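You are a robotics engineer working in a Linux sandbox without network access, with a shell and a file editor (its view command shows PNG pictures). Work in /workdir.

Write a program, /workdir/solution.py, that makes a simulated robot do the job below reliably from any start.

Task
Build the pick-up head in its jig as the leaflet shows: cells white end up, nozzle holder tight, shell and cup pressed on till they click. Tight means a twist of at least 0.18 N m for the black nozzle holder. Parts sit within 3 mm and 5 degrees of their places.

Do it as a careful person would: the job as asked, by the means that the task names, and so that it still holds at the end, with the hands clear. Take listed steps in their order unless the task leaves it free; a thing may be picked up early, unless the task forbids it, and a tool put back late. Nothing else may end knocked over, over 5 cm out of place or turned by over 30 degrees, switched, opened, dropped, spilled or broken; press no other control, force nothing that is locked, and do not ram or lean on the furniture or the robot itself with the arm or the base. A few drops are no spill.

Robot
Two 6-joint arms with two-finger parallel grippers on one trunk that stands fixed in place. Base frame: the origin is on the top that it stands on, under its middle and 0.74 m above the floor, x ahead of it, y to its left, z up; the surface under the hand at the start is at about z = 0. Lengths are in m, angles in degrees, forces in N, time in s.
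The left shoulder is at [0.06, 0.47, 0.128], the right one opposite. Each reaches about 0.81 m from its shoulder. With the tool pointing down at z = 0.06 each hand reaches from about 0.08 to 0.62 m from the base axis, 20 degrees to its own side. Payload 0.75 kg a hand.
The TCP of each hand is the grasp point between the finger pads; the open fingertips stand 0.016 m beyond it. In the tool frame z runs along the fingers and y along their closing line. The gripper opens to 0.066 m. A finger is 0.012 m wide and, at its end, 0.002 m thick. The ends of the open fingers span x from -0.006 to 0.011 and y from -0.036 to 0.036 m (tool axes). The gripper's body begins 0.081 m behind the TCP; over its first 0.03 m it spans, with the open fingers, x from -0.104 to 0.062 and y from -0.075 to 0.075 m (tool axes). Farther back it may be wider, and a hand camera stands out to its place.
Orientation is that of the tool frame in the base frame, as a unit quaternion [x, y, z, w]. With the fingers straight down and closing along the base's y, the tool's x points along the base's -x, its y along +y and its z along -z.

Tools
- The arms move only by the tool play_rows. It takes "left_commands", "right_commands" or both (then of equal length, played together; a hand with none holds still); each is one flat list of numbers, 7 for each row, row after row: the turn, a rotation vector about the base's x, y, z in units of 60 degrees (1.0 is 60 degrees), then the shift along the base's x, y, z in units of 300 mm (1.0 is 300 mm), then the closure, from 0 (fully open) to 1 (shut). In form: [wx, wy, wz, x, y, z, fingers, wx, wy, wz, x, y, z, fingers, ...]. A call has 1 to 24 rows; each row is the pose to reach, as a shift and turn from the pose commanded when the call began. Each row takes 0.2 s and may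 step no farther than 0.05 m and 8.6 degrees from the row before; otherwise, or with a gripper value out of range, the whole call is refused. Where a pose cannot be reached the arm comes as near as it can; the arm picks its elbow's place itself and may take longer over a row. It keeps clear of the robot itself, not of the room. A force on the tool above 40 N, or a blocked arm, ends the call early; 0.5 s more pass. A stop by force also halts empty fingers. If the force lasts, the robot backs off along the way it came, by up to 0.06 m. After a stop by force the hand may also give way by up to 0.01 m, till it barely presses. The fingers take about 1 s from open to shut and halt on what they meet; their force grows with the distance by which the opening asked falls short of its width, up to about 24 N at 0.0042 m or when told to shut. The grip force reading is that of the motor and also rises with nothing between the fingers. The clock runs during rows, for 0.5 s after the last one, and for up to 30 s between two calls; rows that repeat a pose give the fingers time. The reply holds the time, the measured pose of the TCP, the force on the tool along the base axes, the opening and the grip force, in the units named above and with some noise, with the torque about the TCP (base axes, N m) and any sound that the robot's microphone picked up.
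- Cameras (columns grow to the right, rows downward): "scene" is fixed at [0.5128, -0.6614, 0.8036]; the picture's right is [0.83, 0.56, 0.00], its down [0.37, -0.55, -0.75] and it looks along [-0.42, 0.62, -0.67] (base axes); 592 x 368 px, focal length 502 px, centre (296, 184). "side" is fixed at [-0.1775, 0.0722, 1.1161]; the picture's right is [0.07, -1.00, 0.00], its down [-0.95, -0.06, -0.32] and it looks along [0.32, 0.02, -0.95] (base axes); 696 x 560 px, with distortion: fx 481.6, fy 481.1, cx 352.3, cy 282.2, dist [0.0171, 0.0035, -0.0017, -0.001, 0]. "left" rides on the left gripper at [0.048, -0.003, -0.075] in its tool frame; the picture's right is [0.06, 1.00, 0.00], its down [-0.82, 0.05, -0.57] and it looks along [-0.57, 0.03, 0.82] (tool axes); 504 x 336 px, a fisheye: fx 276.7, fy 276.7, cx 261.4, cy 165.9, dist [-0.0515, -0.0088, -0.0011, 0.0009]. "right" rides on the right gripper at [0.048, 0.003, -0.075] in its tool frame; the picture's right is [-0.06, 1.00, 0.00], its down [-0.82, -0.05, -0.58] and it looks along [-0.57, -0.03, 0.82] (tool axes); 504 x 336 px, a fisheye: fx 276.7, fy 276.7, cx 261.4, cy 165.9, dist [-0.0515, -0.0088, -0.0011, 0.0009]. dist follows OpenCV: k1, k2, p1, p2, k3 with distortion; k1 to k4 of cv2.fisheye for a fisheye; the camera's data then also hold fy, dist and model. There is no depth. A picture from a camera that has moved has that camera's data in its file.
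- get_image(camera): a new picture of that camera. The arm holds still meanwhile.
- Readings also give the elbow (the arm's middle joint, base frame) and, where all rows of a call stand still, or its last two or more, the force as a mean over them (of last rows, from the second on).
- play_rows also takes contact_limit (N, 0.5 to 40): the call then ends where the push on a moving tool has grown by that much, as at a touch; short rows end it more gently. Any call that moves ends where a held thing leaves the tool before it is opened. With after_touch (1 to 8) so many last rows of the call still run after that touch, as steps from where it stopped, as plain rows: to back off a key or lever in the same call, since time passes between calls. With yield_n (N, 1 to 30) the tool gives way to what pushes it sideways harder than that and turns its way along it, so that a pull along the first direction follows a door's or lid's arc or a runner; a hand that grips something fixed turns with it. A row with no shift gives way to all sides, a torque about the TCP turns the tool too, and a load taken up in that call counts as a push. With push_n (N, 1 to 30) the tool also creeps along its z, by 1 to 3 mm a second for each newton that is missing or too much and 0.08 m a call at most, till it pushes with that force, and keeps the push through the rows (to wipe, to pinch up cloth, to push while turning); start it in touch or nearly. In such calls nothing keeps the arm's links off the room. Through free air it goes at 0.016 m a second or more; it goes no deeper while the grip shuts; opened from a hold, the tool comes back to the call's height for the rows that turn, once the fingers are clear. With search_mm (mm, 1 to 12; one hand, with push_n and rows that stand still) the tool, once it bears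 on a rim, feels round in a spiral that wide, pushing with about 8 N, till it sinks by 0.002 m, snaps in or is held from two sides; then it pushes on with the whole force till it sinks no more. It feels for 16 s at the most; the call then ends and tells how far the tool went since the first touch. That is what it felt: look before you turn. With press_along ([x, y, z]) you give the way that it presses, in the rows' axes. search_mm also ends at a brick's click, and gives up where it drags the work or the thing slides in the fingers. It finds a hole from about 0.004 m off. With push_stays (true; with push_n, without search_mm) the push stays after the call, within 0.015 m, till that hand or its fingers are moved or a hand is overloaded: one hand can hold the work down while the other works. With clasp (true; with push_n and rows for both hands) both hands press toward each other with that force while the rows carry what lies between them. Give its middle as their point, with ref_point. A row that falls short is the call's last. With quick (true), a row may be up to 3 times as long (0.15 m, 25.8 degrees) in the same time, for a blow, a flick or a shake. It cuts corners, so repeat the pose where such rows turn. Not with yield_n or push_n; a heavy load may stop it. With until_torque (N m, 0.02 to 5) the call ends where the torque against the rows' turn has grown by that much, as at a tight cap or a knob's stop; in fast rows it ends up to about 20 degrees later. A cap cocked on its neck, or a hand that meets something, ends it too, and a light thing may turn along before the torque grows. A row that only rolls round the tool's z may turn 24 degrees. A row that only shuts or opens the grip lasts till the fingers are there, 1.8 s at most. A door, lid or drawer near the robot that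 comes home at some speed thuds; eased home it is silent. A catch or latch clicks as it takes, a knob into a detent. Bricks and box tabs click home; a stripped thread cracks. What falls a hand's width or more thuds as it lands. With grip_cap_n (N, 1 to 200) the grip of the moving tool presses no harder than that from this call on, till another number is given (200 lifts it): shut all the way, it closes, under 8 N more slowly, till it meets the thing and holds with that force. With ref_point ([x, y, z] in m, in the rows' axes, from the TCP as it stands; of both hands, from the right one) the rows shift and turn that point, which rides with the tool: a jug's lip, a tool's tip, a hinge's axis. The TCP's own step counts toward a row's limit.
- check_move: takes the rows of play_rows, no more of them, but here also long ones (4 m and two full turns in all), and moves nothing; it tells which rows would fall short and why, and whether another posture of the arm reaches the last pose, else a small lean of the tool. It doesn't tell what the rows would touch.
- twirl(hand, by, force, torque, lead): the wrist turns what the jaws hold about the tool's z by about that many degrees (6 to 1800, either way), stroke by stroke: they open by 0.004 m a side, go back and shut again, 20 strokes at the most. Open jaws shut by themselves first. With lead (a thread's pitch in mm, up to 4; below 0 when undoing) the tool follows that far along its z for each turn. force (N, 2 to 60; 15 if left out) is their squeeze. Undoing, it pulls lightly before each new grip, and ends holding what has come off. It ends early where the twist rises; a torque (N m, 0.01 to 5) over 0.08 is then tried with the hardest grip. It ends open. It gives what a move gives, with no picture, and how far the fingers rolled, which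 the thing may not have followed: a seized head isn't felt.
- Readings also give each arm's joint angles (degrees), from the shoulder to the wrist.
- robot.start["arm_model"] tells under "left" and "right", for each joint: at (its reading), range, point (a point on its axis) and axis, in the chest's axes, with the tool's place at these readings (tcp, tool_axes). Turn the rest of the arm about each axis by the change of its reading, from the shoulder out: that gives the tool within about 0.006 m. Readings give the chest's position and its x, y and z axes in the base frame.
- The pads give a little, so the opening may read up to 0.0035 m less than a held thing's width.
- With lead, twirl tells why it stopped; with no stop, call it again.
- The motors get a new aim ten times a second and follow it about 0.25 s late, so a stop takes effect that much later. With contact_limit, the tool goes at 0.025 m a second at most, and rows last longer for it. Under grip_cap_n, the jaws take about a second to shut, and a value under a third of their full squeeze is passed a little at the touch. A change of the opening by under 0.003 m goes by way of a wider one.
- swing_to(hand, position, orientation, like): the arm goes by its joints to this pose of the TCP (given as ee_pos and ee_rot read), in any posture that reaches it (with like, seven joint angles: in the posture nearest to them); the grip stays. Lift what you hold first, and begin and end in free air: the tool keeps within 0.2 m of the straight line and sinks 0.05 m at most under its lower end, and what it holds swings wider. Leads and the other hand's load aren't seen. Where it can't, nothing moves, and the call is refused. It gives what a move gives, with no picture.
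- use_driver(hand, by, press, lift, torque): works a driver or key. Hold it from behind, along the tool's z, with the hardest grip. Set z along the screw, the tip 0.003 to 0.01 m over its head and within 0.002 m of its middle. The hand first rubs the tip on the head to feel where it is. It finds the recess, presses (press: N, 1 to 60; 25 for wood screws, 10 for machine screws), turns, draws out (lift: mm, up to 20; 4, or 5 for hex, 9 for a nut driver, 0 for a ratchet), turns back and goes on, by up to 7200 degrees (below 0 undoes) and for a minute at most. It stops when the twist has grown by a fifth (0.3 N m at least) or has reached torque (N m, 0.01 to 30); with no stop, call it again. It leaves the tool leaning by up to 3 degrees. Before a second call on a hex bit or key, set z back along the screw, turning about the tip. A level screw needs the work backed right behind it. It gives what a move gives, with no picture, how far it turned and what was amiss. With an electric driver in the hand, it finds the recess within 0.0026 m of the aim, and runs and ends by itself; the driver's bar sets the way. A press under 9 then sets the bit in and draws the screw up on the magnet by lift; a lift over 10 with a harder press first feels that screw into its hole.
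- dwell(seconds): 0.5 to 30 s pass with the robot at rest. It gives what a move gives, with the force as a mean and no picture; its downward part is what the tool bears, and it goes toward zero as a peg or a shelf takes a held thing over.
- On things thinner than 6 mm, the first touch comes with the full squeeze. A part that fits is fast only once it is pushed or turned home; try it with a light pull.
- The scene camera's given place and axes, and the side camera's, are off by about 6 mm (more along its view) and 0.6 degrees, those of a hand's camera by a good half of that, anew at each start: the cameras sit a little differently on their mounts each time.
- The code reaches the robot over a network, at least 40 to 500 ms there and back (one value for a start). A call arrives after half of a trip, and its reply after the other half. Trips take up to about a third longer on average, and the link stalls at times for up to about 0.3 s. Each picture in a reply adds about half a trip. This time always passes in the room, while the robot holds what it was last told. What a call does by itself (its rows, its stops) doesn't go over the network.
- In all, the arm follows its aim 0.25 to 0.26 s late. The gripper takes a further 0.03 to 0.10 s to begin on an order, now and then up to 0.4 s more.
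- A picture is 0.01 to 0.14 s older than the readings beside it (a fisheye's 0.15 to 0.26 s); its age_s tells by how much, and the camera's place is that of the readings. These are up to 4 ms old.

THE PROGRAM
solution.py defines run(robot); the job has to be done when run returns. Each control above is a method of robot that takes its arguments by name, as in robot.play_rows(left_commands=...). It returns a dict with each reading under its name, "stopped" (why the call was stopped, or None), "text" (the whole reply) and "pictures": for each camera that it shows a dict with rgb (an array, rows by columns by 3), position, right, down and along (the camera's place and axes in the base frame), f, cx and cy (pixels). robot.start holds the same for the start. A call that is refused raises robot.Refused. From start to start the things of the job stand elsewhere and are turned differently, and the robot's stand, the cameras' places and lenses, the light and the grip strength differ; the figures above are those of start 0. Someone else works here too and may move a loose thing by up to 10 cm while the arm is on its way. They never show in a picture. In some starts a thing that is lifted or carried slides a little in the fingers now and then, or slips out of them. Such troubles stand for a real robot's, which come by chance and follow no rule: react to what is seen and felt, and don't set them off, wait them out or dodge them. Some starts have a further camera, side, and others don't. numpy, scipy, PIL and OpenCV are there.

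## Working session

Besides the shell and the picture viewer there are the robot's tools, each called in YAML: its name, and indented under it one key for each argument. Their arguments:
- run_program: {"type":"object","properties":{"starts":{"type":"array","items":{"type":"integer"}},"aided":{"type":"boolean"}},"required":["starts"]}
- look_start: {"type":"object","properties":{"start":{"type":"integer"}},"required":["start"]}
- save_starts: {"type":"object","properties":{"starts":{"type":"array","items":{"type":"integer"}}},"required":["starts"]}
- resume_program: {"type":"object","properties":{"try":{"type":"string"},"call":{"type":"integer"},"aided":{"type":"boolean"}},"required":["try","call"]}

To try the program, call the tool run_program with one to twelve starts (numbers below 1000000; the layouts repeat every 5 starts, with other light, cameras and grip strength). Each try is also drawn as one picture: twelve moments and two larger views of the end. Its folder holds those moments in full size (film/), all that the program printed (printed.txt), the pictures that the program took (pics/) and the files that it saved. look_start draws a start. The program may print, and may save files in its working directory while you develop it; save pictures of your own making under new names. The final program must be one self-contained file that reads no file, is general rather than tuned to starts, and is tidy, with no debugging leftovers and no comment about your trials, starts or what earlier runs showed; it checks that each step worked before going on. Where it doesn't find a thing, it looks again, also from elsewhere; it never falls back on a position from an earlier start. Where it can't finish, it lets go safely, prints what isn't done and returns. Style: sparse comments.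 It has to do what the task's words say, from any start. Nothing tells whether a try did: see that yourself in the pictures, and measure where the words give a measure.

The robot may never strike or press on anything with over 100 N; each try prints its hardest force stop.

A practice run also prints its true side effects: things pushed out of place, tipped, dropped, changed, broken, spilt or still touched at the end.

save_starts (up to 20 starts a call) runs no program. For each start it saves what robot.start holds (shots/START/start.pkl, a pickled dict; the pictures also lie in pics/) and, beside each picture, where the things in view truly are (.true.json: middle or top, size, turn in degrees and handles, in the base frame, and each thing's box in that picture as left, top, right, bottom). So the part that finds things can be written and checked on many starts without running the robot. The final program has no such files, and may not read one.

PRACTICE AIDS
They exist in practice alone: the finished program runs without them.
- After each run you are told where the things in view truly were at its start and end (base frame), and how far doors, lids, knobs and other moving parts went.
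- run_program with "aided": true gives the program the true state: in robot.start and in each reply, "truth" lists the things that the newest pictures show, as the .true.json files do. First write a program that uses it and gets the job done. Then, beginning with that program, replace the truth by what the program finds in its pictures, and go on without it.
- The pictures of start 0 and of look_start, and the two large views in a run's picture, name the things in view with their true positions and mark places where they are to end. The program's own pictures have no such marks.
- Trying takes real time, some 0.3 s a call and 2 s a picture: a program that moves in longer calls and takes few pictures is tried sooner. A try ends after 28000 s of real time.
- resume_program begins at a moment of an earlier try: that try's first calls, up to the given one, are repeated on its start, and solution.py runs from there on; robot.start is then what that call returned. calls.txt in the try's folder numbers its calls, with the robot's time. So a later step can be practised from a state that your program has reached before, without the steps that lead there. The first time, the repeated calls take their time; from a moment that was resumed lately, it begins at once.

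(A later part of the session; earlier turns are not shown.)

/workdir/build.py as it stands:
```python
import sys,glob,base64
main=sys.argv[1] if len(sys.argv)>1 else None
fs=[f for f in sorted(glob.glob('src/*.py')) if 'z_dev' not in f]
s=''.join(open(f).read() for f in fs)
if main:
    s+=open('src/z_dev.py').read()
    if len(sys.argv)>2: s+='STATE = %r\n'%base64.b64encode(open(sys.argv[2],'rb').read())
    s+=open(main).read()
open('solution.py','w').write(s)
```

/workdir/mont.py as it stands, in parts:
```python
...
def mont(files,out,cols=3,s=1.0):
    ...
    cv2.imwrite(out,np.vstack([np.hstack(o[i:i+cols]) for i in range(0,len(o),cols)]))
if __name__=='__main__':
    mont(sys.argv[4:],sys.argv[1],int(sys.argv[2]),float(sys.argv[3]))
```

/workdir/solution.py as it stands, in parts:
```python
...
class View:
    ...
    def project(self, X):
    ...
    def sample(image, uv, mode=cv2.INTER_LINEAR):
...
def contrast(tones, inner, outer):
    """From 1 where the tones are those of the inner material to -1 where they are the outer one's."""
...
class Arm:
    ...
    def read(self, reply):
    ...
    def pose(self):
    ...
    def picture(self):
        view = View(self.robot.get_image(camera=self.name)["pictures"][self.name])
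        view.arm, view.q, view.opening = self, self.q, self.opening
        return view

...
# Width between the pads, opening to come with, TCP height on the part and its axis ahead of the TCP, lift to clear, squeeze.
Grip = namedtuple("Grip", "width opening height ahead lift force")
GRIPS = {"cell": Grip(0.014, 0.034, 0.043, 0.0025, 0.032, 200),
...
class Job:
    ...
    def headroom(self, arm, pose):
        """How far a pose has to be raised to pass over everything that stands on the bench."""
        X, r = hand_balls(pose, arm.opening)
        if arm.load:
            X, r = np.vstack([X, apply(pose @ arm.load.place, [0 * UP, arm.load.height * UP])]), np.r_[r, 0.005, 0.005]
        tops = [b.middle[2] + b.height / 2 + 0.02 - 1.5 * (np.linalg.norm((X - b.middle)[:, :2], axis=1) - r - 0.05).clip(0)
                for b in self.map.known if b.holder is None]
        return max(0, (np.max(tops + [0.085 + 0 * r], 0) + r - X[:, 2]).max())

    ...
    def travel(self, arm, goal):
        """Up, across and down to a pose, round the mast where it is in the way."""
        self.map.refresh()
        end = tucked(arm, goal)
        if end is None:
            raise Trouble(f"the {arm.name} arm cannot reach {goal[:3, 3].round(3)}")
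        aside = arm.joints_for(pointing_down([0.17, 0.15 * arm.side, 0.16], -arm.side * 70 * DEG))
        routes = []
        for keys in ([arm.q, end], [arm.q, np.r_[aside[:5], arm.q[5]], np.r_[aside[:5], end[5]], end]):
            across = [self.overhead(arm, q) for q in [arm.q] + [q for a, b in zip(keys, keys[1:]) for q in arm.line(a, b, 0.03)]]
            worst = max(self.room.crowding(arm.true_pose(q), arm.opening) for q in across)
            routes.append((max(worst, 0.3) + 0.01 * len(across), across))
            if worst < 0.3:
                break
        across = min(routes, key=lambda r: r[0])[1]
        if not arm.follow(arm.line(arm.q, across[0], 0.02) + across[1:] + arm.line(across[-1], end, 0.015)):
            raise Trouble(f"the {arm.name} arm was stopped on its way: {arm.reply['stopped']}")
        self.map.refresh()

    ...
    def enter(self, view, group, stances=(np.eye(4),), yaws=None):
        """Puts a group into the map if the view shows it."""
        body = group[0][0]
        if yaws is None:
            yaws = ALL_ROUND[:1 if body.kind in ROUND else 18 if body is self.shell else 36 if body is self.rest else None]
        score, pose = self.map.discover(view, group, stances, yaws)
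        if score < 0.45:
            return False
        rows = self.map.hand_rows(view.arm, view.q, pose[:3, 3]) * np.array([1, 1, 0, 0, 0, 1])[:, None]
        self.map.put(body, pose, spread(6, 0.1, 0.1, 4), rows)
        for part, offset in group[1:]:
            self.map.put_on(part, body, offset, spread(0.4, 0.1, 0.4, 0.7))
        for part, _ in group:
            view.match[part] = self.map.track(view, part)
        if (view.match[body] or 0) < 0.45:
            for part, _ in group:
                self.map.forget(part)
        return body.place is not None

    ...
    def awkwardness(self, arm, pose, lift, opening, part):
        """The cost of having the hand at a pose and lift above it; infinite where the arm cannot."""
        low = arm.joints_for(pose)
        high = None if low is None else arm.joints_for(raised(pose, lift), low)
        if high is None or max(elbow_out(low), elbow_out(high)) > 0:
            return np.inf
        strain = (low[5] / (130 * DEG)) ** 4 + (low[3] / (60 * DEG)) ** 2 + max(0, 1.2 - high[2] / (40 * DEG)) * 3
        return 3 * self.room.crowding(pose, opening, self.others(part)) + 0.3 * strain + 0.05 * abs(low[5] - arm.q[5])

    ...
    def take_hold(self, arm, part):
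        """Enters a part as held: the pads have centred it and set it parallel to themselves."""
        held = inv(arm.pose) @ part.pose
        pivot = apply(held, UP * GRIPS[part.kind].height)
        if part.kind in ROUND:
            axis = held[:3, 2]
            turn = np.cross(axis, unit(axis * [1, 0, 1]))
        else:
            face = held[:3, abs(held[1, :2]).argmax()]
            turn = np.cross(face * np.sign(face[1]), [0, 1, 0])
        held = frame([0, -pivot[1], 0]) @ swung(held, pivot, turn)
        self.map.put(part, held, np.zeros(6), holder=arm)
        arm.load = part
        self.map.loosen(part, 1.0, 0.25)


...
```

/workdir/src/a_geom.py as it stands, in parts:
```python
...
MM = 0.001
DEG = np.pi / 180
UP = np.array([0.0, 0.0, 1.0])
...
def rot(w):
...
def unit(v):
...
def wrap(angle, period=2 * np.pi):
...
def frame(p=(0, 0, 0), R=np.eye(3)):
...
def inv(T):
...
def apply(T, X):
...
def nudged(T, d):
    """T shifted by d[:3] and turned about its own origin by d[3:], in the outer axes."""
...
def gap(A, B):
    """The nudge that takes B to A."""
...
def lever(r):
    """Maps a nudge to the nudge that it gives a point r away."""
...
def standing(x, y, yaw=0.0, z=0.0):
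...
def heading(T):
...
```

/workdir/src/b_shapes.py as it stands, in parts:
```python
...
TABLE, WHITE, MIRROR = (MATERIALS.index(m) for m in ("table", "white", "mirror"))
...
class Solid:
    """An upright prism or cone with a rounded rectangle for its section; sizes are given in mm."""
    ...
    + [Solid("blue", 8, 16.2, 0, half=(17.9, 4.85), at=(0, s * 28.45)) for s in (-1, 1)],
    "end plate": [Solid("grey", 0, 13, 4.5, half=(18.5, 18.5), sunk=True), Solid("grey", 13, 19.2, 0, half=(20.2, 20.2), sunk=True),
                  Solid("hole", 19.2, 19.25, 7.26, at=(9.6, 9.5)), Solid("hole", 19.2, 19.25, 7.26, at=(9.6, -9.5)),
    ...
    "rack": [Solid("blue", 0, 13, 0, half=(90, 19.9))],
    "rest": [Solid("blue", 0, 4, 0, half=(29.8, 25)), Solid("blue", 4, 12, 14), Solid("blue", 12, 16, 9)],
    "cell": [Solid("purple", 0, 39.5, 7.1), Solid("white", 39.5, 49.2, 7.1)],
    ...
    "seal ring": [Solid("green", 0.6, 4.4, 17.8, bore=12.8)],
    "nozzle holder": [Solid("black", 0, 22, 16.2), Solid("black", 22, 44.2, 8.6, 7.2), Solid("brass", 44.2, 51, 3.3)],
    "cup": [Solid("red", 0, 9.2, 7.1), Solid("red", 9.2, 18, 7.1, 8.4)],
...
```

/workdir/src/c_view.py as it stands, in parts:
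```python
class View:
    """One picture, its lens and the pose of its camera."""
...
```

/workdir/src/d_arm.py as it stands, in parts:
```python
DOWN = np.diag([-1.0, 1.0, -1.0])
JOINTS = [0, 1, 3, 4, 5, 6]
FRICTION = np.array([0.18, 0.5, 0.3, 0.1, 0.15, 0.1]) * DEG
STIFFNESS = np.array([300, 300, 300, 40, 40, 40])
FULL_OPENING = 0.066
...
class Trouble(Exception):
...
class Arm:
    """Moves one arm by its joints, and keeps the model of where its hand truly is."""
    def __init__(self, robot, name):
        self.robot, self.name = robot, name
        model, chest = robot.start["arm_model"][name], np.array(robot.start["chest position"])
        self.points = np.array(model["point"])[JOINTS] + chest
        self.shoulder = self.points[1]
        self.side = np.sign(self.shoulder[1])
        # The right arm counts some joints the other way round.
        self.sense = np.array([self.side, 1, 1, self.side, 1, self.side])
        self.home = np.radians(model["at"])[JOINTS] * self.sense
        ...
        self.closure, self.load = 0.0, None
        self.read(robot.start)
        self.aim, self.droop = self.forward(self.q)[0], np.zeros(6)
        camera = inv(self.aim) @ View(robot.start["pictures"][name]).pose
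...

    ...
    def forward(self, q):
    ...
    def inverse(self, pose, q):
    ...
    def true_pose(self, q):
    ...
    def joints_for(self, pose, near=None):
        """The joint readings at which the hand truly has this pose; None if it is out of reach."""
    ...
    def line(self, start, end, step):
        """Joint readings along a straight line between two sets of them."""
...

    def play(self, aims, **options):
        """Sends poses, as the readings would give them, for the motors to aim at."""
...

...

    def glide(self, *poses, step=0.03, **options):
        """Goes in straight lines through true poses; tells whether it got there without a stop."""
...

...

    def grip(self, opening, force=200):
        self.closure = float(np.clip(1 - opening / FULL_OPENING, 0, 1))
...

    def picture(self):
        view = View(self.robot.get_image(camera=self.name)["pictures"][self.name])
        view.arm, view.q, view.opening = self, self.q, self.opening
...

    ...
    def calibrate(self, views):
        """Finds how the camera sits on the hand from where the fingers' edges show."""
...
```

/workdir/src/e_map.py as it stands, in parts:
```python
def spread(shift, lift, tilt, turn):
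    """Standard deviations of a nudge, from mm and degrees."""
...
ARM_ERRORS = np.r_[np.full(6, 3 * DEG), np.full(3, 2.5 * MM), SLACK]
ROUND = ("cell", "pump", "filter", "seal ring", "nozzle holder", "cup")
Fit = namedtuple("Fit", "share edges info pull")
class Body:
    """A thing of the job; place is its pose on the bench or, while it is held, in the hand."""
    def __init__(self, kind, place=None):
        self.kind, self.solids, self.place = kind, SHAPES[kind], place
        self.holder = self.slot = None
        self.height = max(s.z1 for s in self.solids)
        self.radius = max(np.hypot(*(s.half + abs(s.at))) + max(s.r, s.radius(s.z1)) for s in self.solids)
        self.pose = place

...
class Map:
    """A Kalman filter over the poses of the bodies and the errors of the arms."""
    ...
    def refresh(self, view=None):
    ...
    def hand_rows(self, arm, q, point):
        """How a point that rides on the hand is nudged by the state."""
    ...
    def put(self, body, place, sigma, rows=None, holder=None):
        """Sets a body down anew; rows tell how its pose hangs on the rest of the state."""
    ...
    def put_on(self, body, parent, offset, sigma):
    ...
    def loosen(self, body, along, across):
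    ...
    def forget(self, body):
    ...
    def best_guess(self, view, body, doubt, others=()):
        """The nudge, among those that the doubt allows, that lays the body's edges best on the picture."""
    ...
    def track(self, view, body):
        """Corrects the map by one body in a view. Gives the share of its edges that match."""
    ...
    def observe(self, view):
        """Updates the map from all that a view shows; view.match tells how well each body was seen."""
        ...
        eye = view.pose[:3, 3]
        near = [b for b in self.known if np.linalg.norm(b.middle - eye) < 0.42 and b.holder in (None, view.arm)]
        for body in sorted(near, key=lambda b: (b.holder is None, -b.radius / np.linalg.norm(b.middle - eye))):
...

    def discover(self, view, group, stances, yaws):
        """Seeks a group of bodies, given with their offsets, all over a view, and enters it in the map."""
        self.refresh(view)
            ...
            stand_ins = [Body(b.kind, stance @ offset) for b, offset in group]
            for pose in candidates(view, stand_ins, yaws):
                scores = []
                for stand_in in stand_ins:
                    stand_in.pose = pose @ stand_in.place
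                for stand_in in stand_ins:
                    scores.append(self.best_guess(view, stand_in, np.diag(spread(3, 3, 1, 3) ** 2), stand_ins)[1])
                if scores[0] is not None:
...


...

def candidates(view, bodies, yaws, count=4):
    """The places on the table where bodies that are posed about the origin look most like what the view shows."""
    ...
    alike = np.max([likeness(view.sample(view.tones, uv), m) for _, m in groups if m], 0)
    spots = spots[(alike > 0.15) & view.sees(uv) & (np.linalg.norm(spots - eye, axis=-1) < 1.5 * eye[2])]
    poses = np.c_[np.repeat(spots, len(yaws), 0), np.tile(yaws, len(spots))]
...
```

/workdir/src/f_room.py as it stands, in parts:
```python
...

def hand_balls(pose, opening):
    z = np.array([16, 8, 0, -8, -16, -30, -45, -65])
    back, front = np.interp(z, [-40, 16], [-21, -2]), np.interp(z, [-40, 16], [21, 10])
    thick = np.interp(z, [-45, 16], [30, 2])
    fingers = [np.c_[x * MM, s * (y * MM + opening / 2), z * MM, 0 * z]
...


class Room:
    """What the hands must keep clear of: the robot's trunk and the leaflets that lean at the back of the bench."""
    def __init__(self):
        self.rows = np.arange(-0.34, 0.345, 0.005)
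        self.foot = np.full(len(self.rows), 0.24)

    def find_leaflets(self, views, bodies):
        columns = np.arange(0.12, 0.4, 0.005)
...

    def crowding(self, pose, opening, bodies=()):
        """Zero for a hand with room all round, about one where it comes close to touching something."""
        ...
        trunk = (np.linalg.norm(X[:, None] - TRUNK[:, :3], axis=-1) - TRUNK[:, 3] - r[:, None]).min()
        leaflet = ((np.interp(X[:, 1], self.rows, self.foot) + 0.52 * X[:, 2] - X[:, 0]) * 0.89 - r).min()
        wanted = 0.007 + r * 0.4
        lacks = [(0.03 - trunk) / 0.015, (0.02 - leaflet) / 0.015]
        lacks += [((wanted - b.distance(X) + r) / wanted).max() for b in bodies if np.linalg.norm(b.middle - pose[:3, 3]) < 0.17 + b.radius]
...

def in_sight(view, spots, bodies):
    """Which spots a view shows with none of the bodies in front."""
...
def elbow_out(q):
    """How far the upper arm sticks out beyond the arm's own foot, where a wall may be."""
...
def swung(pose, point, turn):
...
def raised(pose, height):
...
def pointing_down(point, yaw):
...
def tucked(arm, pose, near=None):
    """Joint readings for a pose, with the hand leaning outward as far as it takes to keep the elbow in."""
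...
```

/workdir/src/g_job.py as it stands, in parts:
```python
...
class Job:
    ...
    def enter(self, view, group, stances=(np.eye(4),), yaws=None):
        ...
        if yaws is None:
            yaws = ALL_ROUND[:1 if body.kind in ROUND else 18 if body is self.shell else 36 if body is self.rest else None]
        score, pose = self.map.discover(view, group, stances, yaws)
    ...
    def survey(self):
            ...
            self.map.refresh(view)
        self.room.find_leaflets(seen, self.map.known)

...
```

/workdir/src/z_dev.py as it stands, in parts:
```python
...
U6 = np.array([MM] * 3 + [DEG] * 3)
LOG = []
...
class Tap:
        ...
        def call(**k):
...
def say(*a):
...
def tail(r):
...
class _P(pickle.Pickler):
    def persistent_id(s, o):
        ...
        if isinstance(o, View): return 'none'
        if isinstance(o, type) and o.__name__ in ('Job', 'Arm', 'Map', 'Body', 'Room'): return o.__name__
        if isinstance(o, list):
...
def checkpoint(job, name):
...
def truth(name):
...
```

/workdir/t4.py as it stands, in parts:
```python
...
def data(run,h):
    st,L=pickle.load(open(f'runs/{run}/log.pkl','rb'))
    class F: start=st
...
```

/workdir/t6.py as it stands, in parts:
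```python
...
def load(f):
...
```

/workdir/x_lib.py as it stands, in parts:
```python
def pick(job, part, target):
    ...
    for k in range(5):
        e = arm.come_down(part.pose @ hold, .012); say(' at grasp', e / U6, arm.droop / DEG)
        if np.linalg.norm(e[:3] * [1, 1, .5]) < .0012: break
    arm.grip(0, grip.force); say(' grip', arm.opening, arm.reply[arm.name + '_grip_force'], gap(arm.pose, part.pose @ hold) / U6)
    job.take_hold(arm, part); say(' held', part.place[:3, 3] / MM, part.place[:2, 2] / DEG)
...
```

View /workdir/v/a.png

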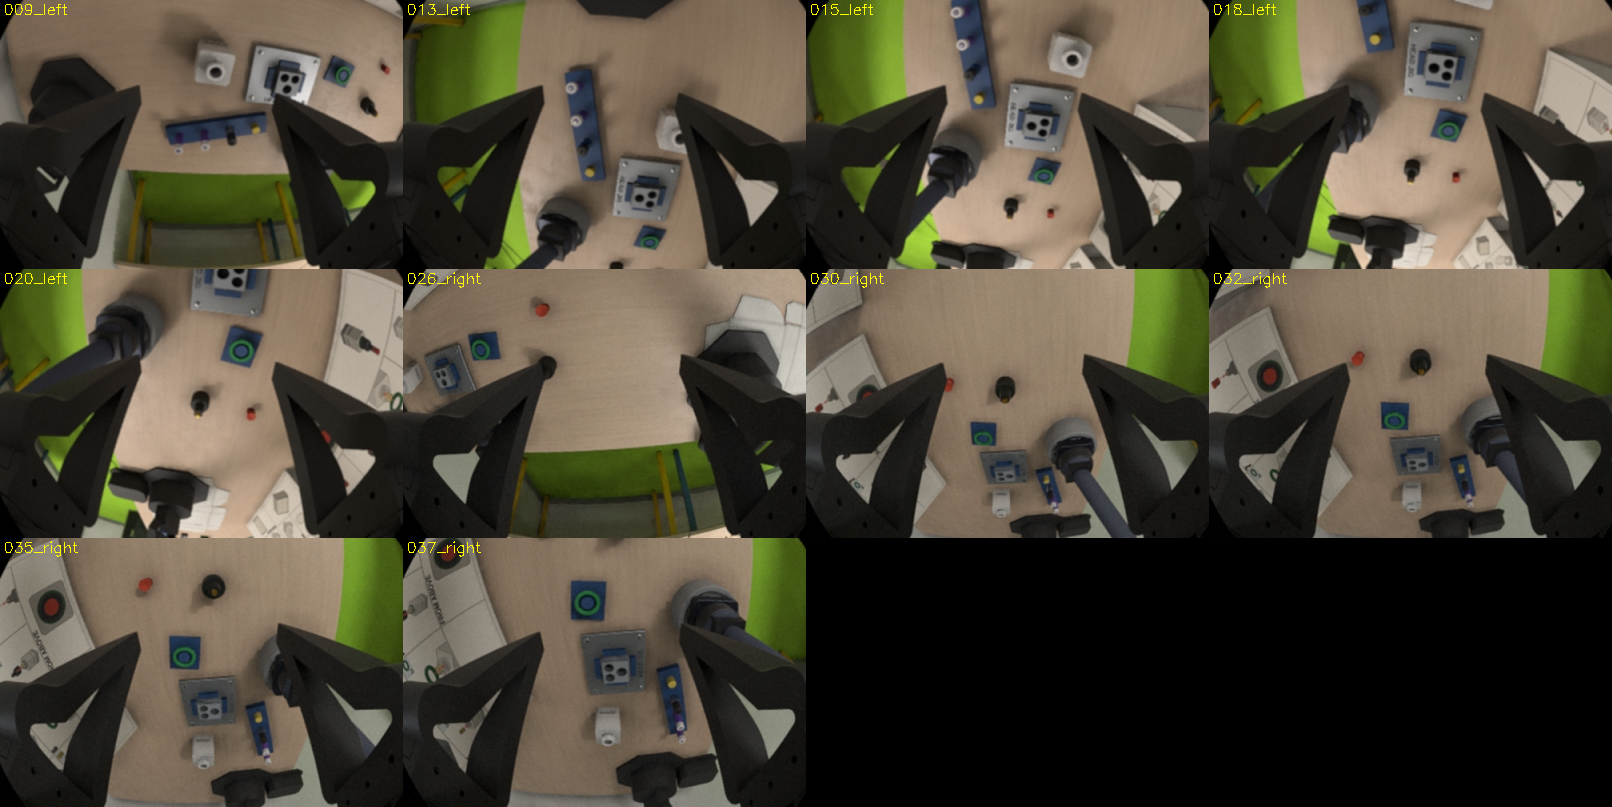

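```bash
cd /workdir; python3 - <<'E'
s=open('src/f_room.py').read()
a=s.index("    def find_leaflets"); b=s.index("    def crowding")
s=s[:a]+'''    def find_leaflet(self, views, bodies):
        """Lays a straight sheet over as much of what looks like paper as it can."""
        columns = np.arange(0.15, 0.46, 0.005)
        spots = np.stack(np.meshgrid(columns, self.rows, [0.0]), -1)[:, :, 0]
        seen = [in_sight(view, spots, bodies) / np.linalg.norm(spots - view.pose[:3, 3], axis=-1) ** 4 for view in views]
        votes = sum(s * contrast(view.sample(view.tones, view.project(spots)), WHITE, TABLE) for s, view in zip(seen, views))
        behind = np.cumsum((votes / (sum(seen) + 20))[:, ::-1], 1)[:, ::-1]
        sheets = []
        for middle in self.rows[::2]:
            rows = np.flatnonzero(abs(self.rows - middle) < LEAFLET_WIDTH / 2)
            for slant in np.arange(-0.25, 0.26, 0.05):
                feet = columns[:, None] + slant * (self.rows[rows] - middle)
                scores = behind[rows, np.searchsorted(columns, feet).clip(0, len(columns) - 1)].sum(1)
                sheets.append((scores.max(), columns[scores.argmax()], middle, slant))
        _, x, middle, slant = max(sheets)
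        beyond = (abs(self.rows - middle) - LEAFLET_WIDTH / 2 - 0.02).clip(0)
        self.foot = np.minimum(x - 0.015 + slant * (self.rows - middle) + 3 * beyond, 0.34)
        self.dbg = votes / (sum(seen) + 20), (x, middle, slant)

'''+s[b:]
s=s.replace("\n\n\ndef hand_balls","\nLEAFLET_WIDTH = 0.42\n\n\ndef hand_balls")
open('src/f_room.py','w').write(s)
s=open('src/g_job.py').read().replace("find_leaflets","find_leaflet")
s=s.replace('''18 if body is self.shell else 36 if body is self.rest else None]''','''18 if body is self.shell else None]''')
open('src/g_job.py','w').write(s)
s=open('src/e_map.py').read().replace('ROUND = ("cell",','ROUND = ("rest", "cell",')
open('src/e_map.py','w').write(s)
s=open('src/b_shapes.py').read()
s=s.replace('''"rest": [Solid("blue", 0, 4, 0, half=(29.8, 25)), Solid("blue", 4, 12, 14), Solid("blue", 12, 16, 9)],''','''"rest": [Solid("blue", 0, 4, 25), Solid("blue", 4, 12, 14), Solid("blue", 12, 16, 9)],''')
open('src/b_shapes.py','w').write(s)
E
cat > t7.py <<'E'
import solution as S, sys, pickle, numpy as np, cv2
from solution import *
from mont import mont
class Pics:
    def __init__(s,run):
        s.start,L=pickle.load(open(f'runs/{run}/log.pkl','rb')); s.items=[]; last=s.start
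        for n,k,o in L:
            if n=='get_image': s.items.append((last,o))
            else: last=o
    def get_image(s,camera):
        last,o=s.items.pop(0); s.job.arms[camera=='right'].read(last); return o
def survey(run):
    r=Pics(run); job=r.job=Job(r); job.station=lambda *a,**k:None
    for a in job.arms: a.glide=a.swing=lambda *a,**k:None
    job.survey(); return job
if __name__=='__main__':
    ims=[]
    for run in sys.argv[1:]:
        job=survey(run); V,p=job.room.dbg; print(run,np.round(p,3),[b.kind for b in job.map.bodies if b.place is None])
        ims.append(cv2.resize(((V.T[::-1,::-1]+1)*127).astype(np.uint8),None,fx=3,fy=3,interpolation=0)[...,None].repeat(3,2))
        for y,x in zip(job.room.rows,job.room.foot): cv2.circle(ims[-1],(int((.34-y)/.005*3),int((.455-x)/.005*3)),1,(0,0,255))
    mont(ims,'v/a.png',3)
E
python3 build.py x_all.py; python3 t7.py 016_start0 015_start0 009_start1 009_start2 009_start3 008_start4
```

```text
016_start0 [ 0.34 -0.05 -0.1 ] ['rest', 'seal ring']
015_start0 [ 0.34 -0.05 -0.1 ] []
009_start1 [ 0.23 -0.06  0.15] []
009_start2 [0.28 0.1  0.05] ['rest', 'seal ring']
009_start3 [ 0.3   0.15 -0.  ] []
008_start4 [ 0.25 -0.2  -0.  ] []
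```

View /workdir/v/a.png

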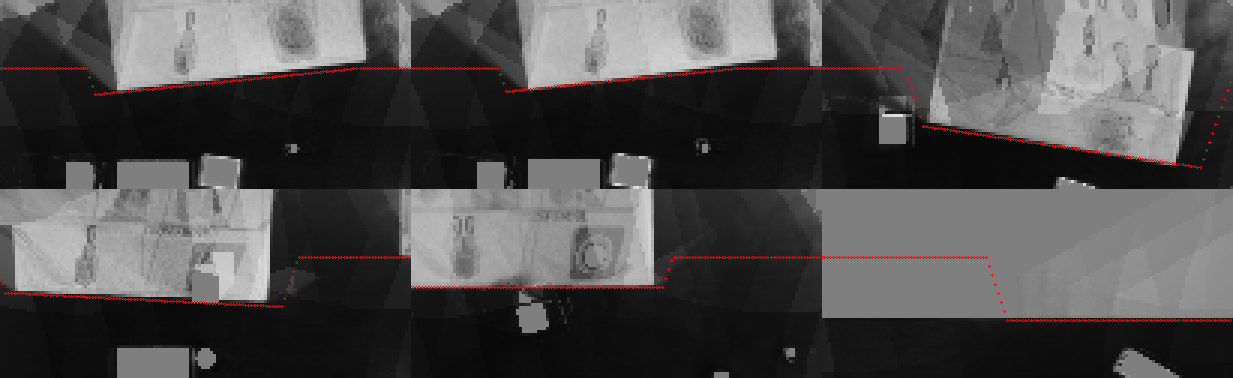

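```bash
cd /workdir; python3 - <<'E'
s=open('src/f_room.py').read()
s=s.replace("        self.dbg = votes / (sum(seen) + 20), (x, middle, slant)\n","")
s=s.replace('''    def crowding(self''','''    def behind(self, X):
        """How far points lie behind the leaflet's face."""
        return (X[..., 0] - np.interp(X[..., 1], self.rows, self.foot) - 0.52 * X[..., 2]) * 0.89

    def crowding(self''')
s=s.replace("        leaflet = ((np.interp(X[:, 1], self.rows, self.foot) + 0.52 * X[:, 2] - X[:, 0]) * 0.89 - r).min()\n","        leaflet = -(self.behind(X) + r).max()\n")
s=s.replace("self.foot = np.full(len(self.rows), 0.24)","self.foot = np.full(len(self.rows), 0.34)")
s=s.replace("lacks = [(0.03 - trunk) / 0.015, (0.02 - leaflet) / 0.015]","lacks = [(0.03 - trunk) / 0.015, (0.015 - leaflet) / 0.015, (0.4 * r - X[:, 2] + r).max() / 0.004]")
open('src/f_room.py','w').write(s)

s=open('src/b_shapes.py').read()
s=s.replace('Solid("blue", 0, 4, 25)','Solid("blue", 0, 4, 27)')
open('src/b_shapes.py','w').write(s)

s=open('src/e_map.py').read()
s=s.replace('''        near = [b for b in self.known if np.linalg.norm(b.middle - eye) < 0.42 and b.holder in (None, view.arm)]''',
'''        near = [b for b in self.known if np.linalg.norm(b.middle - eye) < 0.42 and b.holder in (None, view.arm) and b.kind != "rest"]''')
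s=s.replace('''                for stand_in in stand_ins:
                    scores.append(self.best_guess(view, stand_in, np.diag(spread(3, 3, 1, 3) ** 2), stand_ins)[1])
''','''                for stand_in in stand_ins:
                    if stand_in.kind != "rest":
                        scores.append(self.best_guess(view, stand_in, np.diag(spread(3, 3, 1, 3) ** 2), stand_ins)[1])
''')
s=s.replace("def discover(self, view, group, stances, yaws):","def discover(self, view, group, stances, yaws, allowed):")
s=s.replace('''for pose in candidates(view, stand_ins, yaws):''','''for pose in candidates(view, stand_ins, yaws, allowed):''')
s=s.replace("def candidates(view, bodies, yaws, count=4):","def candidates(view, bodies, yaws, allowed, count=4):")
s=s.replace("spots = spots[(alike > 0.15) & view.sees(uv) &","spots = spots[(alike > 0.15) & view.sees(uv) & allowed(spots) &")
s=s.replace('''Seeks a group of bodies, given with their offsets, all over a view, and enters it in the map.''','''Seeks a group of bodies, given with their offsets, all over a view. Gives a score and a pose.''')
s=s.replace('''        self.holder = self.slot = None
''','''        self.holder = self.slot = None
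        self.fitted = False
''')
open('src/e_map.py','w').write(s)

s=open('src/d_arm.py').read()
a=s.index("    def play(self"); b=s.index("    def glide(")
s=s[:a]+'''    def call(self, tool, **arguments):
        reply = getattr(self.robot, tool)(**arguments)
        self.heard += " ".join(line for line in reply["text"].splitlines() if "heard" in line)
        return reply

    def play(self, aims, **options):
        """Sends poses, as the readings would give them, for the motors to aim at."""
        rows = [np.r_[d[3:] / (60 * DEG), d[:3] / 0.3, self.closure] for d in (gap(T, self.aim) for T in aims)]
        self.read(self.call("play_rows", **{self.name + "_commands": np.ravel(rows).tolist()}, **options))
        self.aim = self.forward(self.q)[0] if self.reply["stopped"] else aims[-1]
        return not self.reply["stopped"]

    def follow(self, path, trust=0.0):
        """Goes through these joint readings, with each aim led by what the joint's friction takes.

        In free air, the share `trust` of the miss at the end is put down to an error in the aim.
        """
        aim, last, way, goal = self.inverse(self.aim, self.q)[0], self.q, np.zeros(6), path[-1]
        while path:
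            aims = [self.aim]
            while path and len(aims) < 20 and np.linalg.norm(gap(aims[-1], aims[0])[3:]) < 150 * DEG:
                q = path.pop(0)
                moving = abs(q - last) > 0.1 * DEG
                way, last = np.where(moving, np.sign(q - last), way), np.where(moving, q, last)
                aim = np.where(way != 0, q + way * FRICTION, aim)
                before = aims[-1]
                d = gap(self.forward(aim)[0], before)
                parts = int(max(np.linalg.norm(d[:3]) / 0.048, np.linalg.norm(d[3:]) / (8.4 * DEG))) + 1
                aims += [nudged(before, d * k / parts) for k in range(1, parts + 1)]
            if not self.play(aims[1:] + aims[-1:]):
                raise Trouble(f"the {self.name} arm was {self.reply['stopped']}")
        self.aim = self.forward(aim + trust * (self.q - goal).clip(-DEG, DEG))[0]

    def reach(self, pose, near):
        q = self.joints_for(pose, near)
        if q is None:
            raise Trouble(f"the {self.name} arm cannot reach {pose[:3, 3].round(3)}")
        return q

    def glide(self, pose, step=0.03):
        self.follow(self.line(self.q, self.reach(pose, self.q), step))

    def come_down(self, pose, rise, step=0.004):
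        """Comes down on a pose through free air from a little above it. Gives the miss."""
        end = self.reach(pose, self.q)
        top = self.reach(raised(pose, rise), end)
        self.follow(self.line(self.q, top, 0.008) + self.line(top, end, step), 0.4)
        return gap(self.pose, pose)

    def shove(self, shift):
        self.play([frame(shift * k) @ self.aim for k in (0.5, 1, 1)])

    def lean_on(self, point, force):
        """Makes the soft joints press straight down on a point with about this much more force."""
        T, J = self.forward(self.q + self.offsets)
        q = self.inverse(self.aim, self.q)[0] - force * (lever(point - T[:3, 3]) @ J)[2] / STIFFNESS
        self.play([self.forward(q)[0]] * 2)

'''+s[s.index("    def grip(self"):]
s=s.replace("self.aim, self.droop = self.forward(self.q)[0], np.zeros(6)","self.aim, self.heard = self.forward(self.q)[0], \"\"")
s=s.replace('View(self.robot.get_image(camera=self.name)','View(self.call("get_image", camera=self.name)')
s=s.replace("[0.18, 0.5, 0.3, 0.1, 0.15, 0.1]","[0.18, 0.53, 0.4, 0.08, 0.19, 0.1]")
open('src/d_arm.py','w').write(s)
E
cat > src/g_job.py <<'E'


STATIONS = [(0.22, 0.24, 180), (0.1, 0.27, -90), (0.12, 0.22, -90), (0.13, 0.15, -90), (0.14, 0.06, -90)]
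ALL_ROUND = np.arange(0, 360, 5) * DEG


class Bench:
    """Knows where the things are, and gets the hands from place to place among them."""

    def __init__(self, robot):
        self.room = Room()
        self.arms = [Arm(robot, "left"), Arm(robot, "right")]
        self.jig, self.plate, self.rack, self.rest = map(Body, ("jig", "end plate", "rack", "rest"))
        self.parts = [Body(kind) for kind in ("cell", "cell", "pump", "shell", "filter", "seal ring", "nozzle holder", "cup")]
        cell, other_cell, pump, self.shell, self.filter, self.ring, self.holder, self.cup = self.parts
        self.map = Map(self.arms, [self.jig, self.plate, self.rack, self.rest] + self.parts)
        racked = [(b, frame([0.045 * i - 0.0675, 0, 0.004])) for i, b in enumerate((self.filter, pump, cell, other_cell))]
        self.groups = [[(self.jig, np.eye(4)), (self.plate, frame(UP * 0.008))], [(self.rack, np.eye(4))] + racked,
                       [(self.ring, frame(UP * 0.012)), (self.rest, np.eye(4))]]
        self.groups += [[(b, np.eye(4))] for b in (self.shell, self.holder, self.cup)]

    def look(self, arm):
        return self.map.observe(arm.picture())

    def sees(self, arm, body):
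        return (self.look(arm).match.get(body) or 0) >= 0.45

    def others(self, part):
        return [b for b in self.map.known if b is not part and b.holder is None]

    def headroom(self, arm, pose):
        """How far a pose has to be raised to pass over everything that stands on the bench."""
        X, r = hand_balls(pose, arm.opening)
        if arm.load:
            ends = apply(pose @ arm.load.place, [0 * UP, arm.load.height * UP])
            X, r = np.vstack([X, ends]), np.r_[r, 0.005, 0.005]
        tops = [b.middle[2] + b.height / 2 + 0.02 - 1.5 * (np.linalg.norm((X - b.middle)[:, :2], axis=1) - r - 0.05).clip(0)
                for b in self.others(None)]
        return max(0, (np.max(tops + [0.085 + 0 * r], 0) + r - X[:, 2]).max())

    def overhead(self, arm, q):
        pose = arm.true_pose(q)
        lifts = np.linspace(self.headroom(arm, pose), 0, 6)
        return next((p for p in (tucked(arm, raised(pose, h), q) for h in lifts) if p is not None), q)

    def travel(self, arm, goal, stay_up=False):
        """Up, across and down to a pose, round the mast where it is in the way."""
        self.map.refresh()
        end = tucked(arm, goal)
        if end is None:
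            raise Trouble(f"the {arm.name} arm cannot reach {goal[:3, 3].round(3)}")
        aside = arm.joints_for(pointing_down([0.17, 0.15 * arm.side, 0.16], -arm.side * 70 * DEG))
        routes = []
        for keys in ([arm.q, end], [arm.q, np.r_[aside[:5], arm.q[5]], np.r_[aside[:5], end[5]], end]):
            across = [self.overhead(arm, q) for q in [arm.q] + [q for a, b in zip(keys, keys[1:]) for q in arm.line(a, b, 0.03)]]
            worst = max(self.room.crowding(arm.true_pose(q), arm.opening) for q in across)
            routes.append((max(worst, 0.3) + 0.01 * len(across), across))
            if worst < 0.3:
                break
        across = min(routes, key=lambda r: r[0])[1]
        down = [] if stay_up else arm.line(across[-1], end, 0.012)
        arm.follow(arm.line(arm.q, across[0], 0.015) + across[1:] + down, 0.25)
        self.map.refresh()

    def station(self, arm, x, y, facing, z=0.24):
        self.travel(arm, pointing_down([x, y * arm.side, z], facing * arm.side * DEG))

    def park(self, arm):
        self.station(arm, 0.28, 0.38, -30, 0.28)

    def engage(self, arm):
        """Gets the other arm out of this one's way."""
        for other in self.arms:
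            if other is not arm and np.linalg.norm(other.pose[:3, 3] - [0.28, 0.38 * other.side, 0.28]) > 0.06:
                self.park(other)

    def enter(self, view, group, stances=(np.eye(4),), yaws=None):
        """Puts a group into the map if the view shows it."""
        body, offset = group[0]
        if yaws is None:
            yaws = ALL_ROUND[:1 if body.kind in ROUND else 18 if body is self.shell else None]
        score, pose = self.map.discover(view, group, stances, yaws, lambda spots: self.room.behind(spots) < 0.01)
        if score < 0.45:
            return False
        rows = self.map.hand_rows(view.arm, view.q, pose[:3, 3]) * np.array([1, 1, 0, 0, 0, 1])[:, None]
        self.map.put(body, pose @ offset, spread(6, 0.1, 0.1, 4), rows)
        for part, place in group[1:]:
            self.map.put_on(part, body, inv(offset) @ place, spread(0.4, 0.1, 0.4, 0.7))
        for part, _ in group:
            view.match[part] = part is self.rest or self.map.track(view, part)
        if (view.match[body] or 0) < 0.45:
            for part, _ in group:
                self.map.forget(part)
        return body.place is not None

    def survey(self):
        for arm in self.arms:
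            x, y, z = arm.pose[:3, 3]
            if z < 0.27:
                arm.glide(frame([min(x, 0.32), y, 0.28], arm.pose[:3, :3]))
            self.park(arm)
        seen = []
        for arm in self.arms:
            views = []
            for station in STATIONS:
                self.station(arm, *station)
                views.append(arm.picture())
            self.park(arm)
            arm.calibrate(views)
            for view in views:
                self.map.observe(view)
                for group in self.groups:
                    if group[0][0].place is None:
                        self.enter(view, group)
            seen += views
        for view in seen:
            self.map.refresh(view)
        self.room.find_leaflet(seen, self.map.known)
        for body in self.map.known:
            if self.room.behind(body.pose[:3, 3]) > 0.01:
                self.map.forget(body)

    def spot(self, view, part):
        """Seeks a part all over a view."""
        return any(self.enter(view, group) for group in self.groups if any(b is part for b, _ in group))

    def seek(self, part):
        for arm in self.arms:
            self.engage(arm)
            for station in STATIONS:
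                self.station(arm, *station)
                if self.spot(self.look(arm), part):
                    return
        raise Trouble(f"the {part.kind} is nowhere to be seen")
E
cat > src/h_job.py <<'E'


# Width between the pads, opening to come with, TCP height on the part and its axis ahead of the TCP, lift to clear, squeeze.
Grip = namedtuple("Grip", "width opening height ahead lift force")
GRIPS = {"cell": Grip(0.014, 0.034, 0.043, 0.0025, 0.032, 200),
         "pump": Grip(0.0155, 0.034, 0.046, 0.002, 0.032, 200),
         "shell": Grip(0.046, 0.066, 0.046, 0.0025, 0.045, 200),
         "filter": Grip(0.014, 0.034, 0.029, 0.004, 0.025, 200),
         "seal ring": Grip(0.036, 0.05, 0.0145, 0.004, 0.02, 8),
         "nozzle holder": Grip(0.032, 0.054, 0.024, 0.0, 0.05, 200),
         "cup": Grip(0.0145, 0.034, 0.019, 0.004, 0.025, 200)}
# The body that takes a part, the part's place in it, how far it goes in from the mouth, and how far the hand goes with it.
Seat = namedtuple("Seat", "base place depth lead_in")
PECKS = np.array([[0, 0], [0, 0], [0, 0], [0.8, 0], [-0.8, 0], [0, 0.8], [0, -0.8], [0, 0],
                  [1.1, 1.1], [-1.1, -1.1], [1.1, -1.1], [-1.1, 1.1], [2, 0], [-2, 0], [0, 2], [0, -2]]) * MM


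def seat(base, x, y, z, depth, lead_in):
    return Seat(base, frame(np.array([x, y, z]) * MM), depth * MM, lead_in * MM)


class Job(Bench):
    def awkwardness(self, arm, pose, lift, opening, part):
        """The cost of having the hand at a pose and lift above it; infinite where the arm cannot."""
        low = arm.joints_for(pose)
        high = None if low is None else arm.joints_for(raised(pose, lift), low)
        if high is None or max(elbow_out(low), elbow_out(high)) > 0:
            return np.inf
        strain = (low[5] / (130 * DEG)) ** 4 + (low[3] / (60 * DEG)) ** 2 + max(0, 1.2 - high[2] / (40 * DEG)) * 3
        return 3 * self.room.crowding(pose, opening, self.others(part)) + 0.3 * strain + 0.05 * abs(low[5] - arm.q[5])

    def turns(self, part):
        return ALL_ROUND[::2 if part.kind in ROUND else 18]

    def best_turn(self, arm, part, seat, held):
        """The cost and the best turn about the vertical for a part, held so, in its seat."""
        grip, costs = GRIPS[part.kind], []
        for turn in self.turns(part):
            pose = raised(seat.base.pose @ seat.place @ standing(0, 0, turn), seat.depth - seat.lead_in)
            cost = self.awkwardness(arm, pose @ inv(held), grip.lift, grip.width + 0.008, part)
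            costs.append((cost + 3 * (part is self.shell and turn != 0), turn))
        return min(costs)

    def plan_grasp(self, arm, part, seat):
        """The cost of taking a part to its seat, and the hand's pose for it in the part's own axes."""
        grip, best = GRIPS[part.kind], (np.inf, None)
        for lean in np.array([0, 12, -12, 20, -20, 28, -28, 35, -35]) * DEG:
            cost = (lean / (22 * DEG)) ** 2 + 0.3 * (lean != 0)
            hold = frame(UP * grip.height, rot([0, lean, 0]) @ DOWN) @ frame([-grip.ahead, 0, 0])
            if cost < best[0] and part.kind in ROUND:
                cost += self.best_turn(arm, part, seat, inv(hold))[0]
            for turn in self.turns(part) if cost < best[0] else []:
                T = standing(0, 0, turn) @ hold
                total = cost + self.awkwardness(arm, part.pose @ T, grip.lift, grip.opening, part)
                if total < best[0] and part.kind not in ROUND:
                    total += self.best_turn(arm, part, seat, inv(T))[0]
                best = min(best, (total, T), key=lambda c: c[0])
        return best

    def take_hold(self, arm, part):
        """Enters a part as held: the pads have centred it and set it parallel to themselves."""
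        held = inv(arm.pose) @ part.pose
        pivot = apply(held, UP * GRIPS[part.kind].height)
        if part.kind in ROUND:
            axis = held[:3, 2]
            turn = np.cross(axis, unit(axis * [1, 0, 1]))
        else:
            face = held[:3, abs(held[1, :2]).argmax()]
            turn = np.cross(face * np.sign(face[1]), [0, 1, 0])
        self.map.put(part, frame([0, -pivot[1], 0]) @ swung(held, pivot, turn), np.zeros(6), holder=arm)
        self.map.loosen(part, 1.0, 0.25)
        arm.load = part
        for group in self.groups:
            if len(group) > 1 and any(b is part for b, _ in group):
                group[:] = [(b, offset) for b, offset in group if b is not part]
                for body, _ in group:
                    self.map.loosen(body, 1.5, 0.1)

    def holds(self, arm):
        return abs(arm.opening - GRIPS[arm.load.kind].width) < 0.004

    def fetch(self, part, seat):
        """Takes a part up with the arm that suits it best, and gives that arm."""
        grip = GRIPS[part.kind]
        for _ in range(6):
            if part.place is None:
                self.seek(part)
            if part is self.shell:
                self.square_up(part, seat)
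            cost, hold, arm = min((self.plan_grasp(arm, part, seat) + (arm,) for arm in self.arms), key=lambda p: p[0])
            say('pick', part.kind, arm.name, round(cost, 2), 'lean', np.arccos(-hold[2, 2]) / DEG, 'yaw', heading(part.pose @ hold) / DEG + 180)
            if cost == np.inf:
                raise Trouble(f"the {part.kind} is out of reach")
            self.engage(arm)
            arm.closure = 1 - grip.opening / FULL_OPENING
            planned = part.pose
            self.travel(arm, raised(part.pose @ hold, grip.lift + 0.01), stay_up=True)
            view = self.look(arm)
            if (view.match.get(part) or 0) < 0.45:
                self.map.forget(part)
                self.spot(view, part)
                continue
            if np.linalg.norm(gap(part.pose, planned)[:3]) > 0.012:
                continue
            self.travel(arm, raised(part.pose @ hold, grip.lift))
            if not self.sees(arm, part):
                continue
            arm.come_down(raised(part.pose @ hold, 0.014), grip.lift - 0.018, 0.006)
            if not self.sees(arm, part):
                continue
            for _ in range(5):
                miss = arm.come_down(part.pose @ hold, 0.01)
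                say(' at grasp', miss / U6)
                if np.linalg.norm(miss[:3] * [1, 1, 0.7]) < 1.3 * MM:
                    break
            arm.grip(0, grip.force)
            self.take_hold(arm, part)
            say(' held', arm.opening, arm.reply[arm.name + '_grip_force'], part.place[:3, 3] / MM, part.place[:2, 2] / DEG)
            p = arm.pose
            arm.glide(raised(arm.pose, grip.lift), 0.004)
            say(' lifted', arm.opening, gap(arm.pose, p) / U6)
            self.look(arm)
            return arm
        raise Trouble(f"the {part.kind} could not be picked up")

    def square_up(self, part, seat):
        """Counts a square part's turn from the side that is nearest to its seat's."""
        turn = heading(inv(seat.base.pose) @ part.pose)
        part.place = part.pose = part.pose @ standing(0, 0, wrap(turn, np.pi / 2) - turn)

    def insert(self, arm, part, seat):
        """Feels a held part into the mouth of its seat; where it meets the rim, lifts it and tries again."""
        cost, turn = self.best_turn(arm, part, seat, part.place)
        say('insert', part.kind, round(cost, 2))

        def mouth(height=0.0):
            return raised(seat.base.pose @ seat.place @ standing(0, 0, turn), seat.depth + height)

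        def hand(height, aside=(0, 0)):
            return frame([*aside, 0]) @ mouth(height) @ inv(part.place)

        height = self.headroom(arm, hand(0))
        self.travel(arm, hand(0.01), stay_up=True)
        self.map.loosen(part, 0.3, 0.05)
        self.look(arm)
        for level in np.linspace(height, 0.012, int(height / 0.03) + 2)[1:]:
            arm.glide(hand(level), 0.008)
            self.look(arm)
        for count, aside in enumerate(PECKS):
            for _ in range(3):
                miss = arm.come_down(hand(0.006, aside), 0.006)
                say(' hover', miss / U6, arm.force)
                if np.hypot(*miss[:2]) < 1.3 * MM:
                    break
            if count % 2 == 0:
                self.look(arm)
            free = arm.force[2]
            for _ in range(30):
                miss = gap(arm.pose @ part.place, mouth())[:3] - [*aside, 0]
                say('  step', miss / MM, arm.force, tail(arm.reply))
                if miss[2] < -seat.lead_in or arm.force[2] > free + 3:
                    break
                arm.shove(np.r_[-0.5 * miss[:2] * (miss[2] > -0.002), -0.0015])
            if miss[2] < -min(0.5 * seat.lead_in, 0.004):
                return True
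            self.map.loosen(part, 0.7, 0.1)
        return False

    def press(self, arm, point, force):
        """Presses down, harder step by step, till something snaps in or the force is reached."""
        for _ in range(int(force / 2)):
            if "snap" in arm.heard or "click" in arm.heard or arm.force[2] > force:
                break
            arm.lean_on(point, 3)
            say('  press', gap(arm.pose, frame(point))[:3] / MM, arm.force, tail(arm.reply))
        return "snap" in arm.heard or "click" in arm.heard

    def release(self, arm, part, seat):
        pose = inv(seat.base.pose @ seat.place) @ arm.pose @ part.place
        arm.aim = arm.aim
        arm.play([arm.forward(arm.q)[0]] * 2)
        arm.grip(GRIPS[part.kind].width + 0.008)
        arm.load = None
        turn = heading(pose) - (0 if part.kind in ROUND else wrap(heading(pose), np.pi / 2))
        self.map.put_on(part, seat.base, seat.place @ standing(0, 0, turn), spread(0.4, 3, 0.7, 0.5))
        arm.glide(raised(arm.pose, GRIPS[part.kind].lift), 0.006)
        self.look(arm)
        say(' result', gap(part.pose, seat.base.pose @ seat.place) / U6, truth(part.kind.split()[-1]))
E
cat > x_all.py <<'E'
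def run(robot):
    tap = Tap(robot)
    try:
        job = Job(tap); job.survey()
        plate, shell = job.plate, job.shell
        seats = [seat(plate, 9.6, 9.5, 6, 13.2, 8), seat(plate, 9.6, -9.5, 6, 13.2, 8), seat(plate, -9.4, 0, 6.2, 13, 7),
                 seat(plate, 0, 0, 12.2, 7, 6), seat(shell, 0, 0, 56, 14, 8), seat(shell, 0, 0, 56.1, 12, 8), seat(shell, 0, 0, 60, 10, 8)]
        for part, s in zip(job.parts, seats):
            checkpoint(job, part.kind.split()[-1])
            arm = job.fetch(part, s); arm.heard = ''
            say(job.insert(arm, part, s))
            if part is shell: say(job.press(arm, (arm.pose @ part.place)[:3, 3], 16))
            if part is job.holder: job.look(arm); say(truth('holder')); checkpoint(job, 'twirl'); break
            job.release(arm, part, s)
    finally: pickle.dump((robot.start, LOG), open('log.pkl', 'wb'))
E
sed -i "s/('Job', 'Arm', 'Map', 'Body', 'Room')/('Job', 'Arm', 'Map', 'Body', 'Room', 'Seat')/g" src/z_dev.py
python3 build.py x_all.py; sed -i 's/; V,p=job.room.dbg; print(run,np.round(p,3),/; print(run,/; /ims/d; s/if __name__==.__main__.:/if __name__=="__main__":/' t7.py;  python3 t7.py 016_start0 015_start0 009_start1 009_start2 009_start3 008_start4
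```

```text
016_start0 []
015_start0 []
009_start1 []
009_start2 ['shell']
009_start3 []
008_start4 []
```

```bash
cd /workdir; python3 - <<'E'
s=open('src/g_job.py').read()
s=s.replace('''                self.map.forget(body)

    def spot''','''                self.map.forget(body)
        for view in seen:
            self.enter_missing(view)

    def spot''')
s=s.replace('''                self.map.observe(view)
                for group in self.groups:
                    if group[0][0].place is None:
                        self.enter(view, group)
''','''                self.enter_missing(self.map.observe(view))
''')
s=s.replace('''    def survey(self):''','''    def enter_missing(self, view):
        for group in self.groups:
            if group[0][0].place is None:
                self.enter(view, group)

    def survey(self):''')
open('src/g_job.py','w').write(s)
E
python3 build.py x_all.py; python3 t7.py 009_start2
```

```text
009_start2 []
```

run_program:
  starts: [0]
  aided: true

```text
start 0: the program crashed; ended at 320 s after 212 calls; force stops 0; side effects: none; picture: runs/017_start0/film.png
truly, at the start (base frame, m): purple cell middle [0.015, 0.256, 0.029], turned 103.0 degrees; purple cell middle [0.026, 0.212, 0.029], turned 103.0 degrees; small air pump middle [0.036, 0.168, 0.03], turned 103.0 degrees; yellow filter middle [0.046, 0.124, 0.016], turned 103.0 degrees; green seal ring middle [0.171, -0.023, 0.015], turned 82.0 degrees; white shell middle [0.164, 0.212, 0.035], turned -95.0 degrees; black nozzle holder middle [0.117, -0.131, 0.026], turned 128.0 degrees; red suction cup middle [0.211, -0.146, 0.009], turned 115.0 degrees; leaflet middle [0.439, -0.53, 0.133], turned -90.0 degrees; white sample box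 right lid wing middle [0.201, -0.499, 0.002], turned to 0.0 degrees (shut 90.0, open 0.0); white sample box right back ear middle [0.212, -0.6, 0.002], turned to 0.0 degrees (shut 90.0, open 0.0); white sample box right side middle [0.212, -0.702, 0.002], turned to -0.0 degrees (shut 90.0, open 0.0); white sample box lid middle [0.1, -0.502, 0.002], turned to -0.0 degrees (shut 90.0, open 0.0); white sample box lid flap middle [0.1, -0.41, 0.002], turned to 0.0 degrees (shut 90.0, open 0.0); white sample box back wall middle [0.1, -0.599, 0.002], turned to -0.0 degrees (shut 90.0, open 0.0); grey end plate middle [0.14, 0.09, 0.018], turned -90.0 degrees
truly, at the end (base frame, m): purple cell middle [0.15, 0.08, 0.039], turned 132.0 degrees; purple cell middle [0.149, 0.099, 0.039], turned 123.0 degrees; small air pump middle [0.13, 0.09, 0.04], turned -146.0 degrees; yellow filter middle [0.139, 0.09, 0.088], turned 119.0 degrees; green seal ring middle [0.14, 0.012, 0.005], turned -3.0 degrees; white shell middle [0.14, 0.09, 0.055], turned -90.0 degrees; black nozzle holder middle [0.117, -0.131, 0.026], turned 128.0 degrees; red suction cup middle [0.211, -0.146, 0.009], turned 115.0 degrees; grey end plate middle [0.14, 0.09, 0.018], turned -90.0 degrees; seal rest middle [0.171, -0.023, 0.008], turned -98.0 degrees; parts block middle [0.031, 0.193, 0.007], turned -77.0 degrees; leaflet middle [0.425, -0.046, 0.133], turned -83.0 degrees; leaflet middle [0.439, -0.53, 0.133], turned -90.0 degrees; white sample box right lid wing middle [0.201, -0.499, 0.002], turned to 0.0 degrees (shut 90.0, open 0.0); white sample box lid flap middle [0.1, -0.41, 0.002], turned to 0.0 degrees (shut 90.0, open 0.0); white sample box lid middle [0.1, -0.502, 0.002], turned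 to -0.0 degrees (shut 90.0, open 0.0)
truly, parts that move: white sample box right lid wing turns from 90 (shut) to 0 (open) degrees: 0 at the start, 0 to 0 on the way, 0 at the end; white sample box right back ear turns from 90 (shut) to 0 (open) degrees: 0 at the start, 0 to 0 on the way, 0 at the end; white sample box right side turns from 90 (shut) to 0 (open) degrees: -0 at the start, -0 to -0 on the way, -0 at the end; white sample box lid turns from 90 (shut) to 0 (open) degrees: -0 at the start, -0 to -0 on the way, -0 at the end; white sample box lid flap turns from 90 (shut) to 0 (open) degrees: 0 at the start, 0 to 0 on the way, 0 at the end; white sample box back wall turns from 90 (shut) to 0 (open) degrees: -0 at the start, -0 to -0 on the way, -0 at the end; white sample box left back ear turns from 90 (shut) to 0 (open) degrees: 0 at the start, 0 to 0 on the way, 0 at the end
Traceback (most recent call last):
  File "solution.py", line 1308, in run
    say(job.insert(arm, part, s))
        ~~~~~~~~~~^^^^^^^^^^^^^^
  File "solution.py", line 1197, in insert
    self.travel(arm, hand(0.01), stay_up=True)
    ~~~~~~~~~~~^^^^^^^^^^^^^^^^^^^^^^^^^^^^^^^
  File "solution.py", line 978, in travel
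    arm.follow(arm.line(arm.q, across[0], 0.015) + across[1:] + down, 0.25)
    ~~~~~~~~~~^^^^^^^^^^^^^^^^^^^^^^^^^^^^^^^^^^^^^^^^^^^^^^^^^^^^^^^^^^^^^
  File "solution.py", line 480, in follow
    raise Trouble(f"the {self.name} arm was {self.reply['stopped']}")
<run_path>.Trouble: the left arm was stopped in row 11 (left hand): the held thing left the tool; the commanded pose is now the measured one
```

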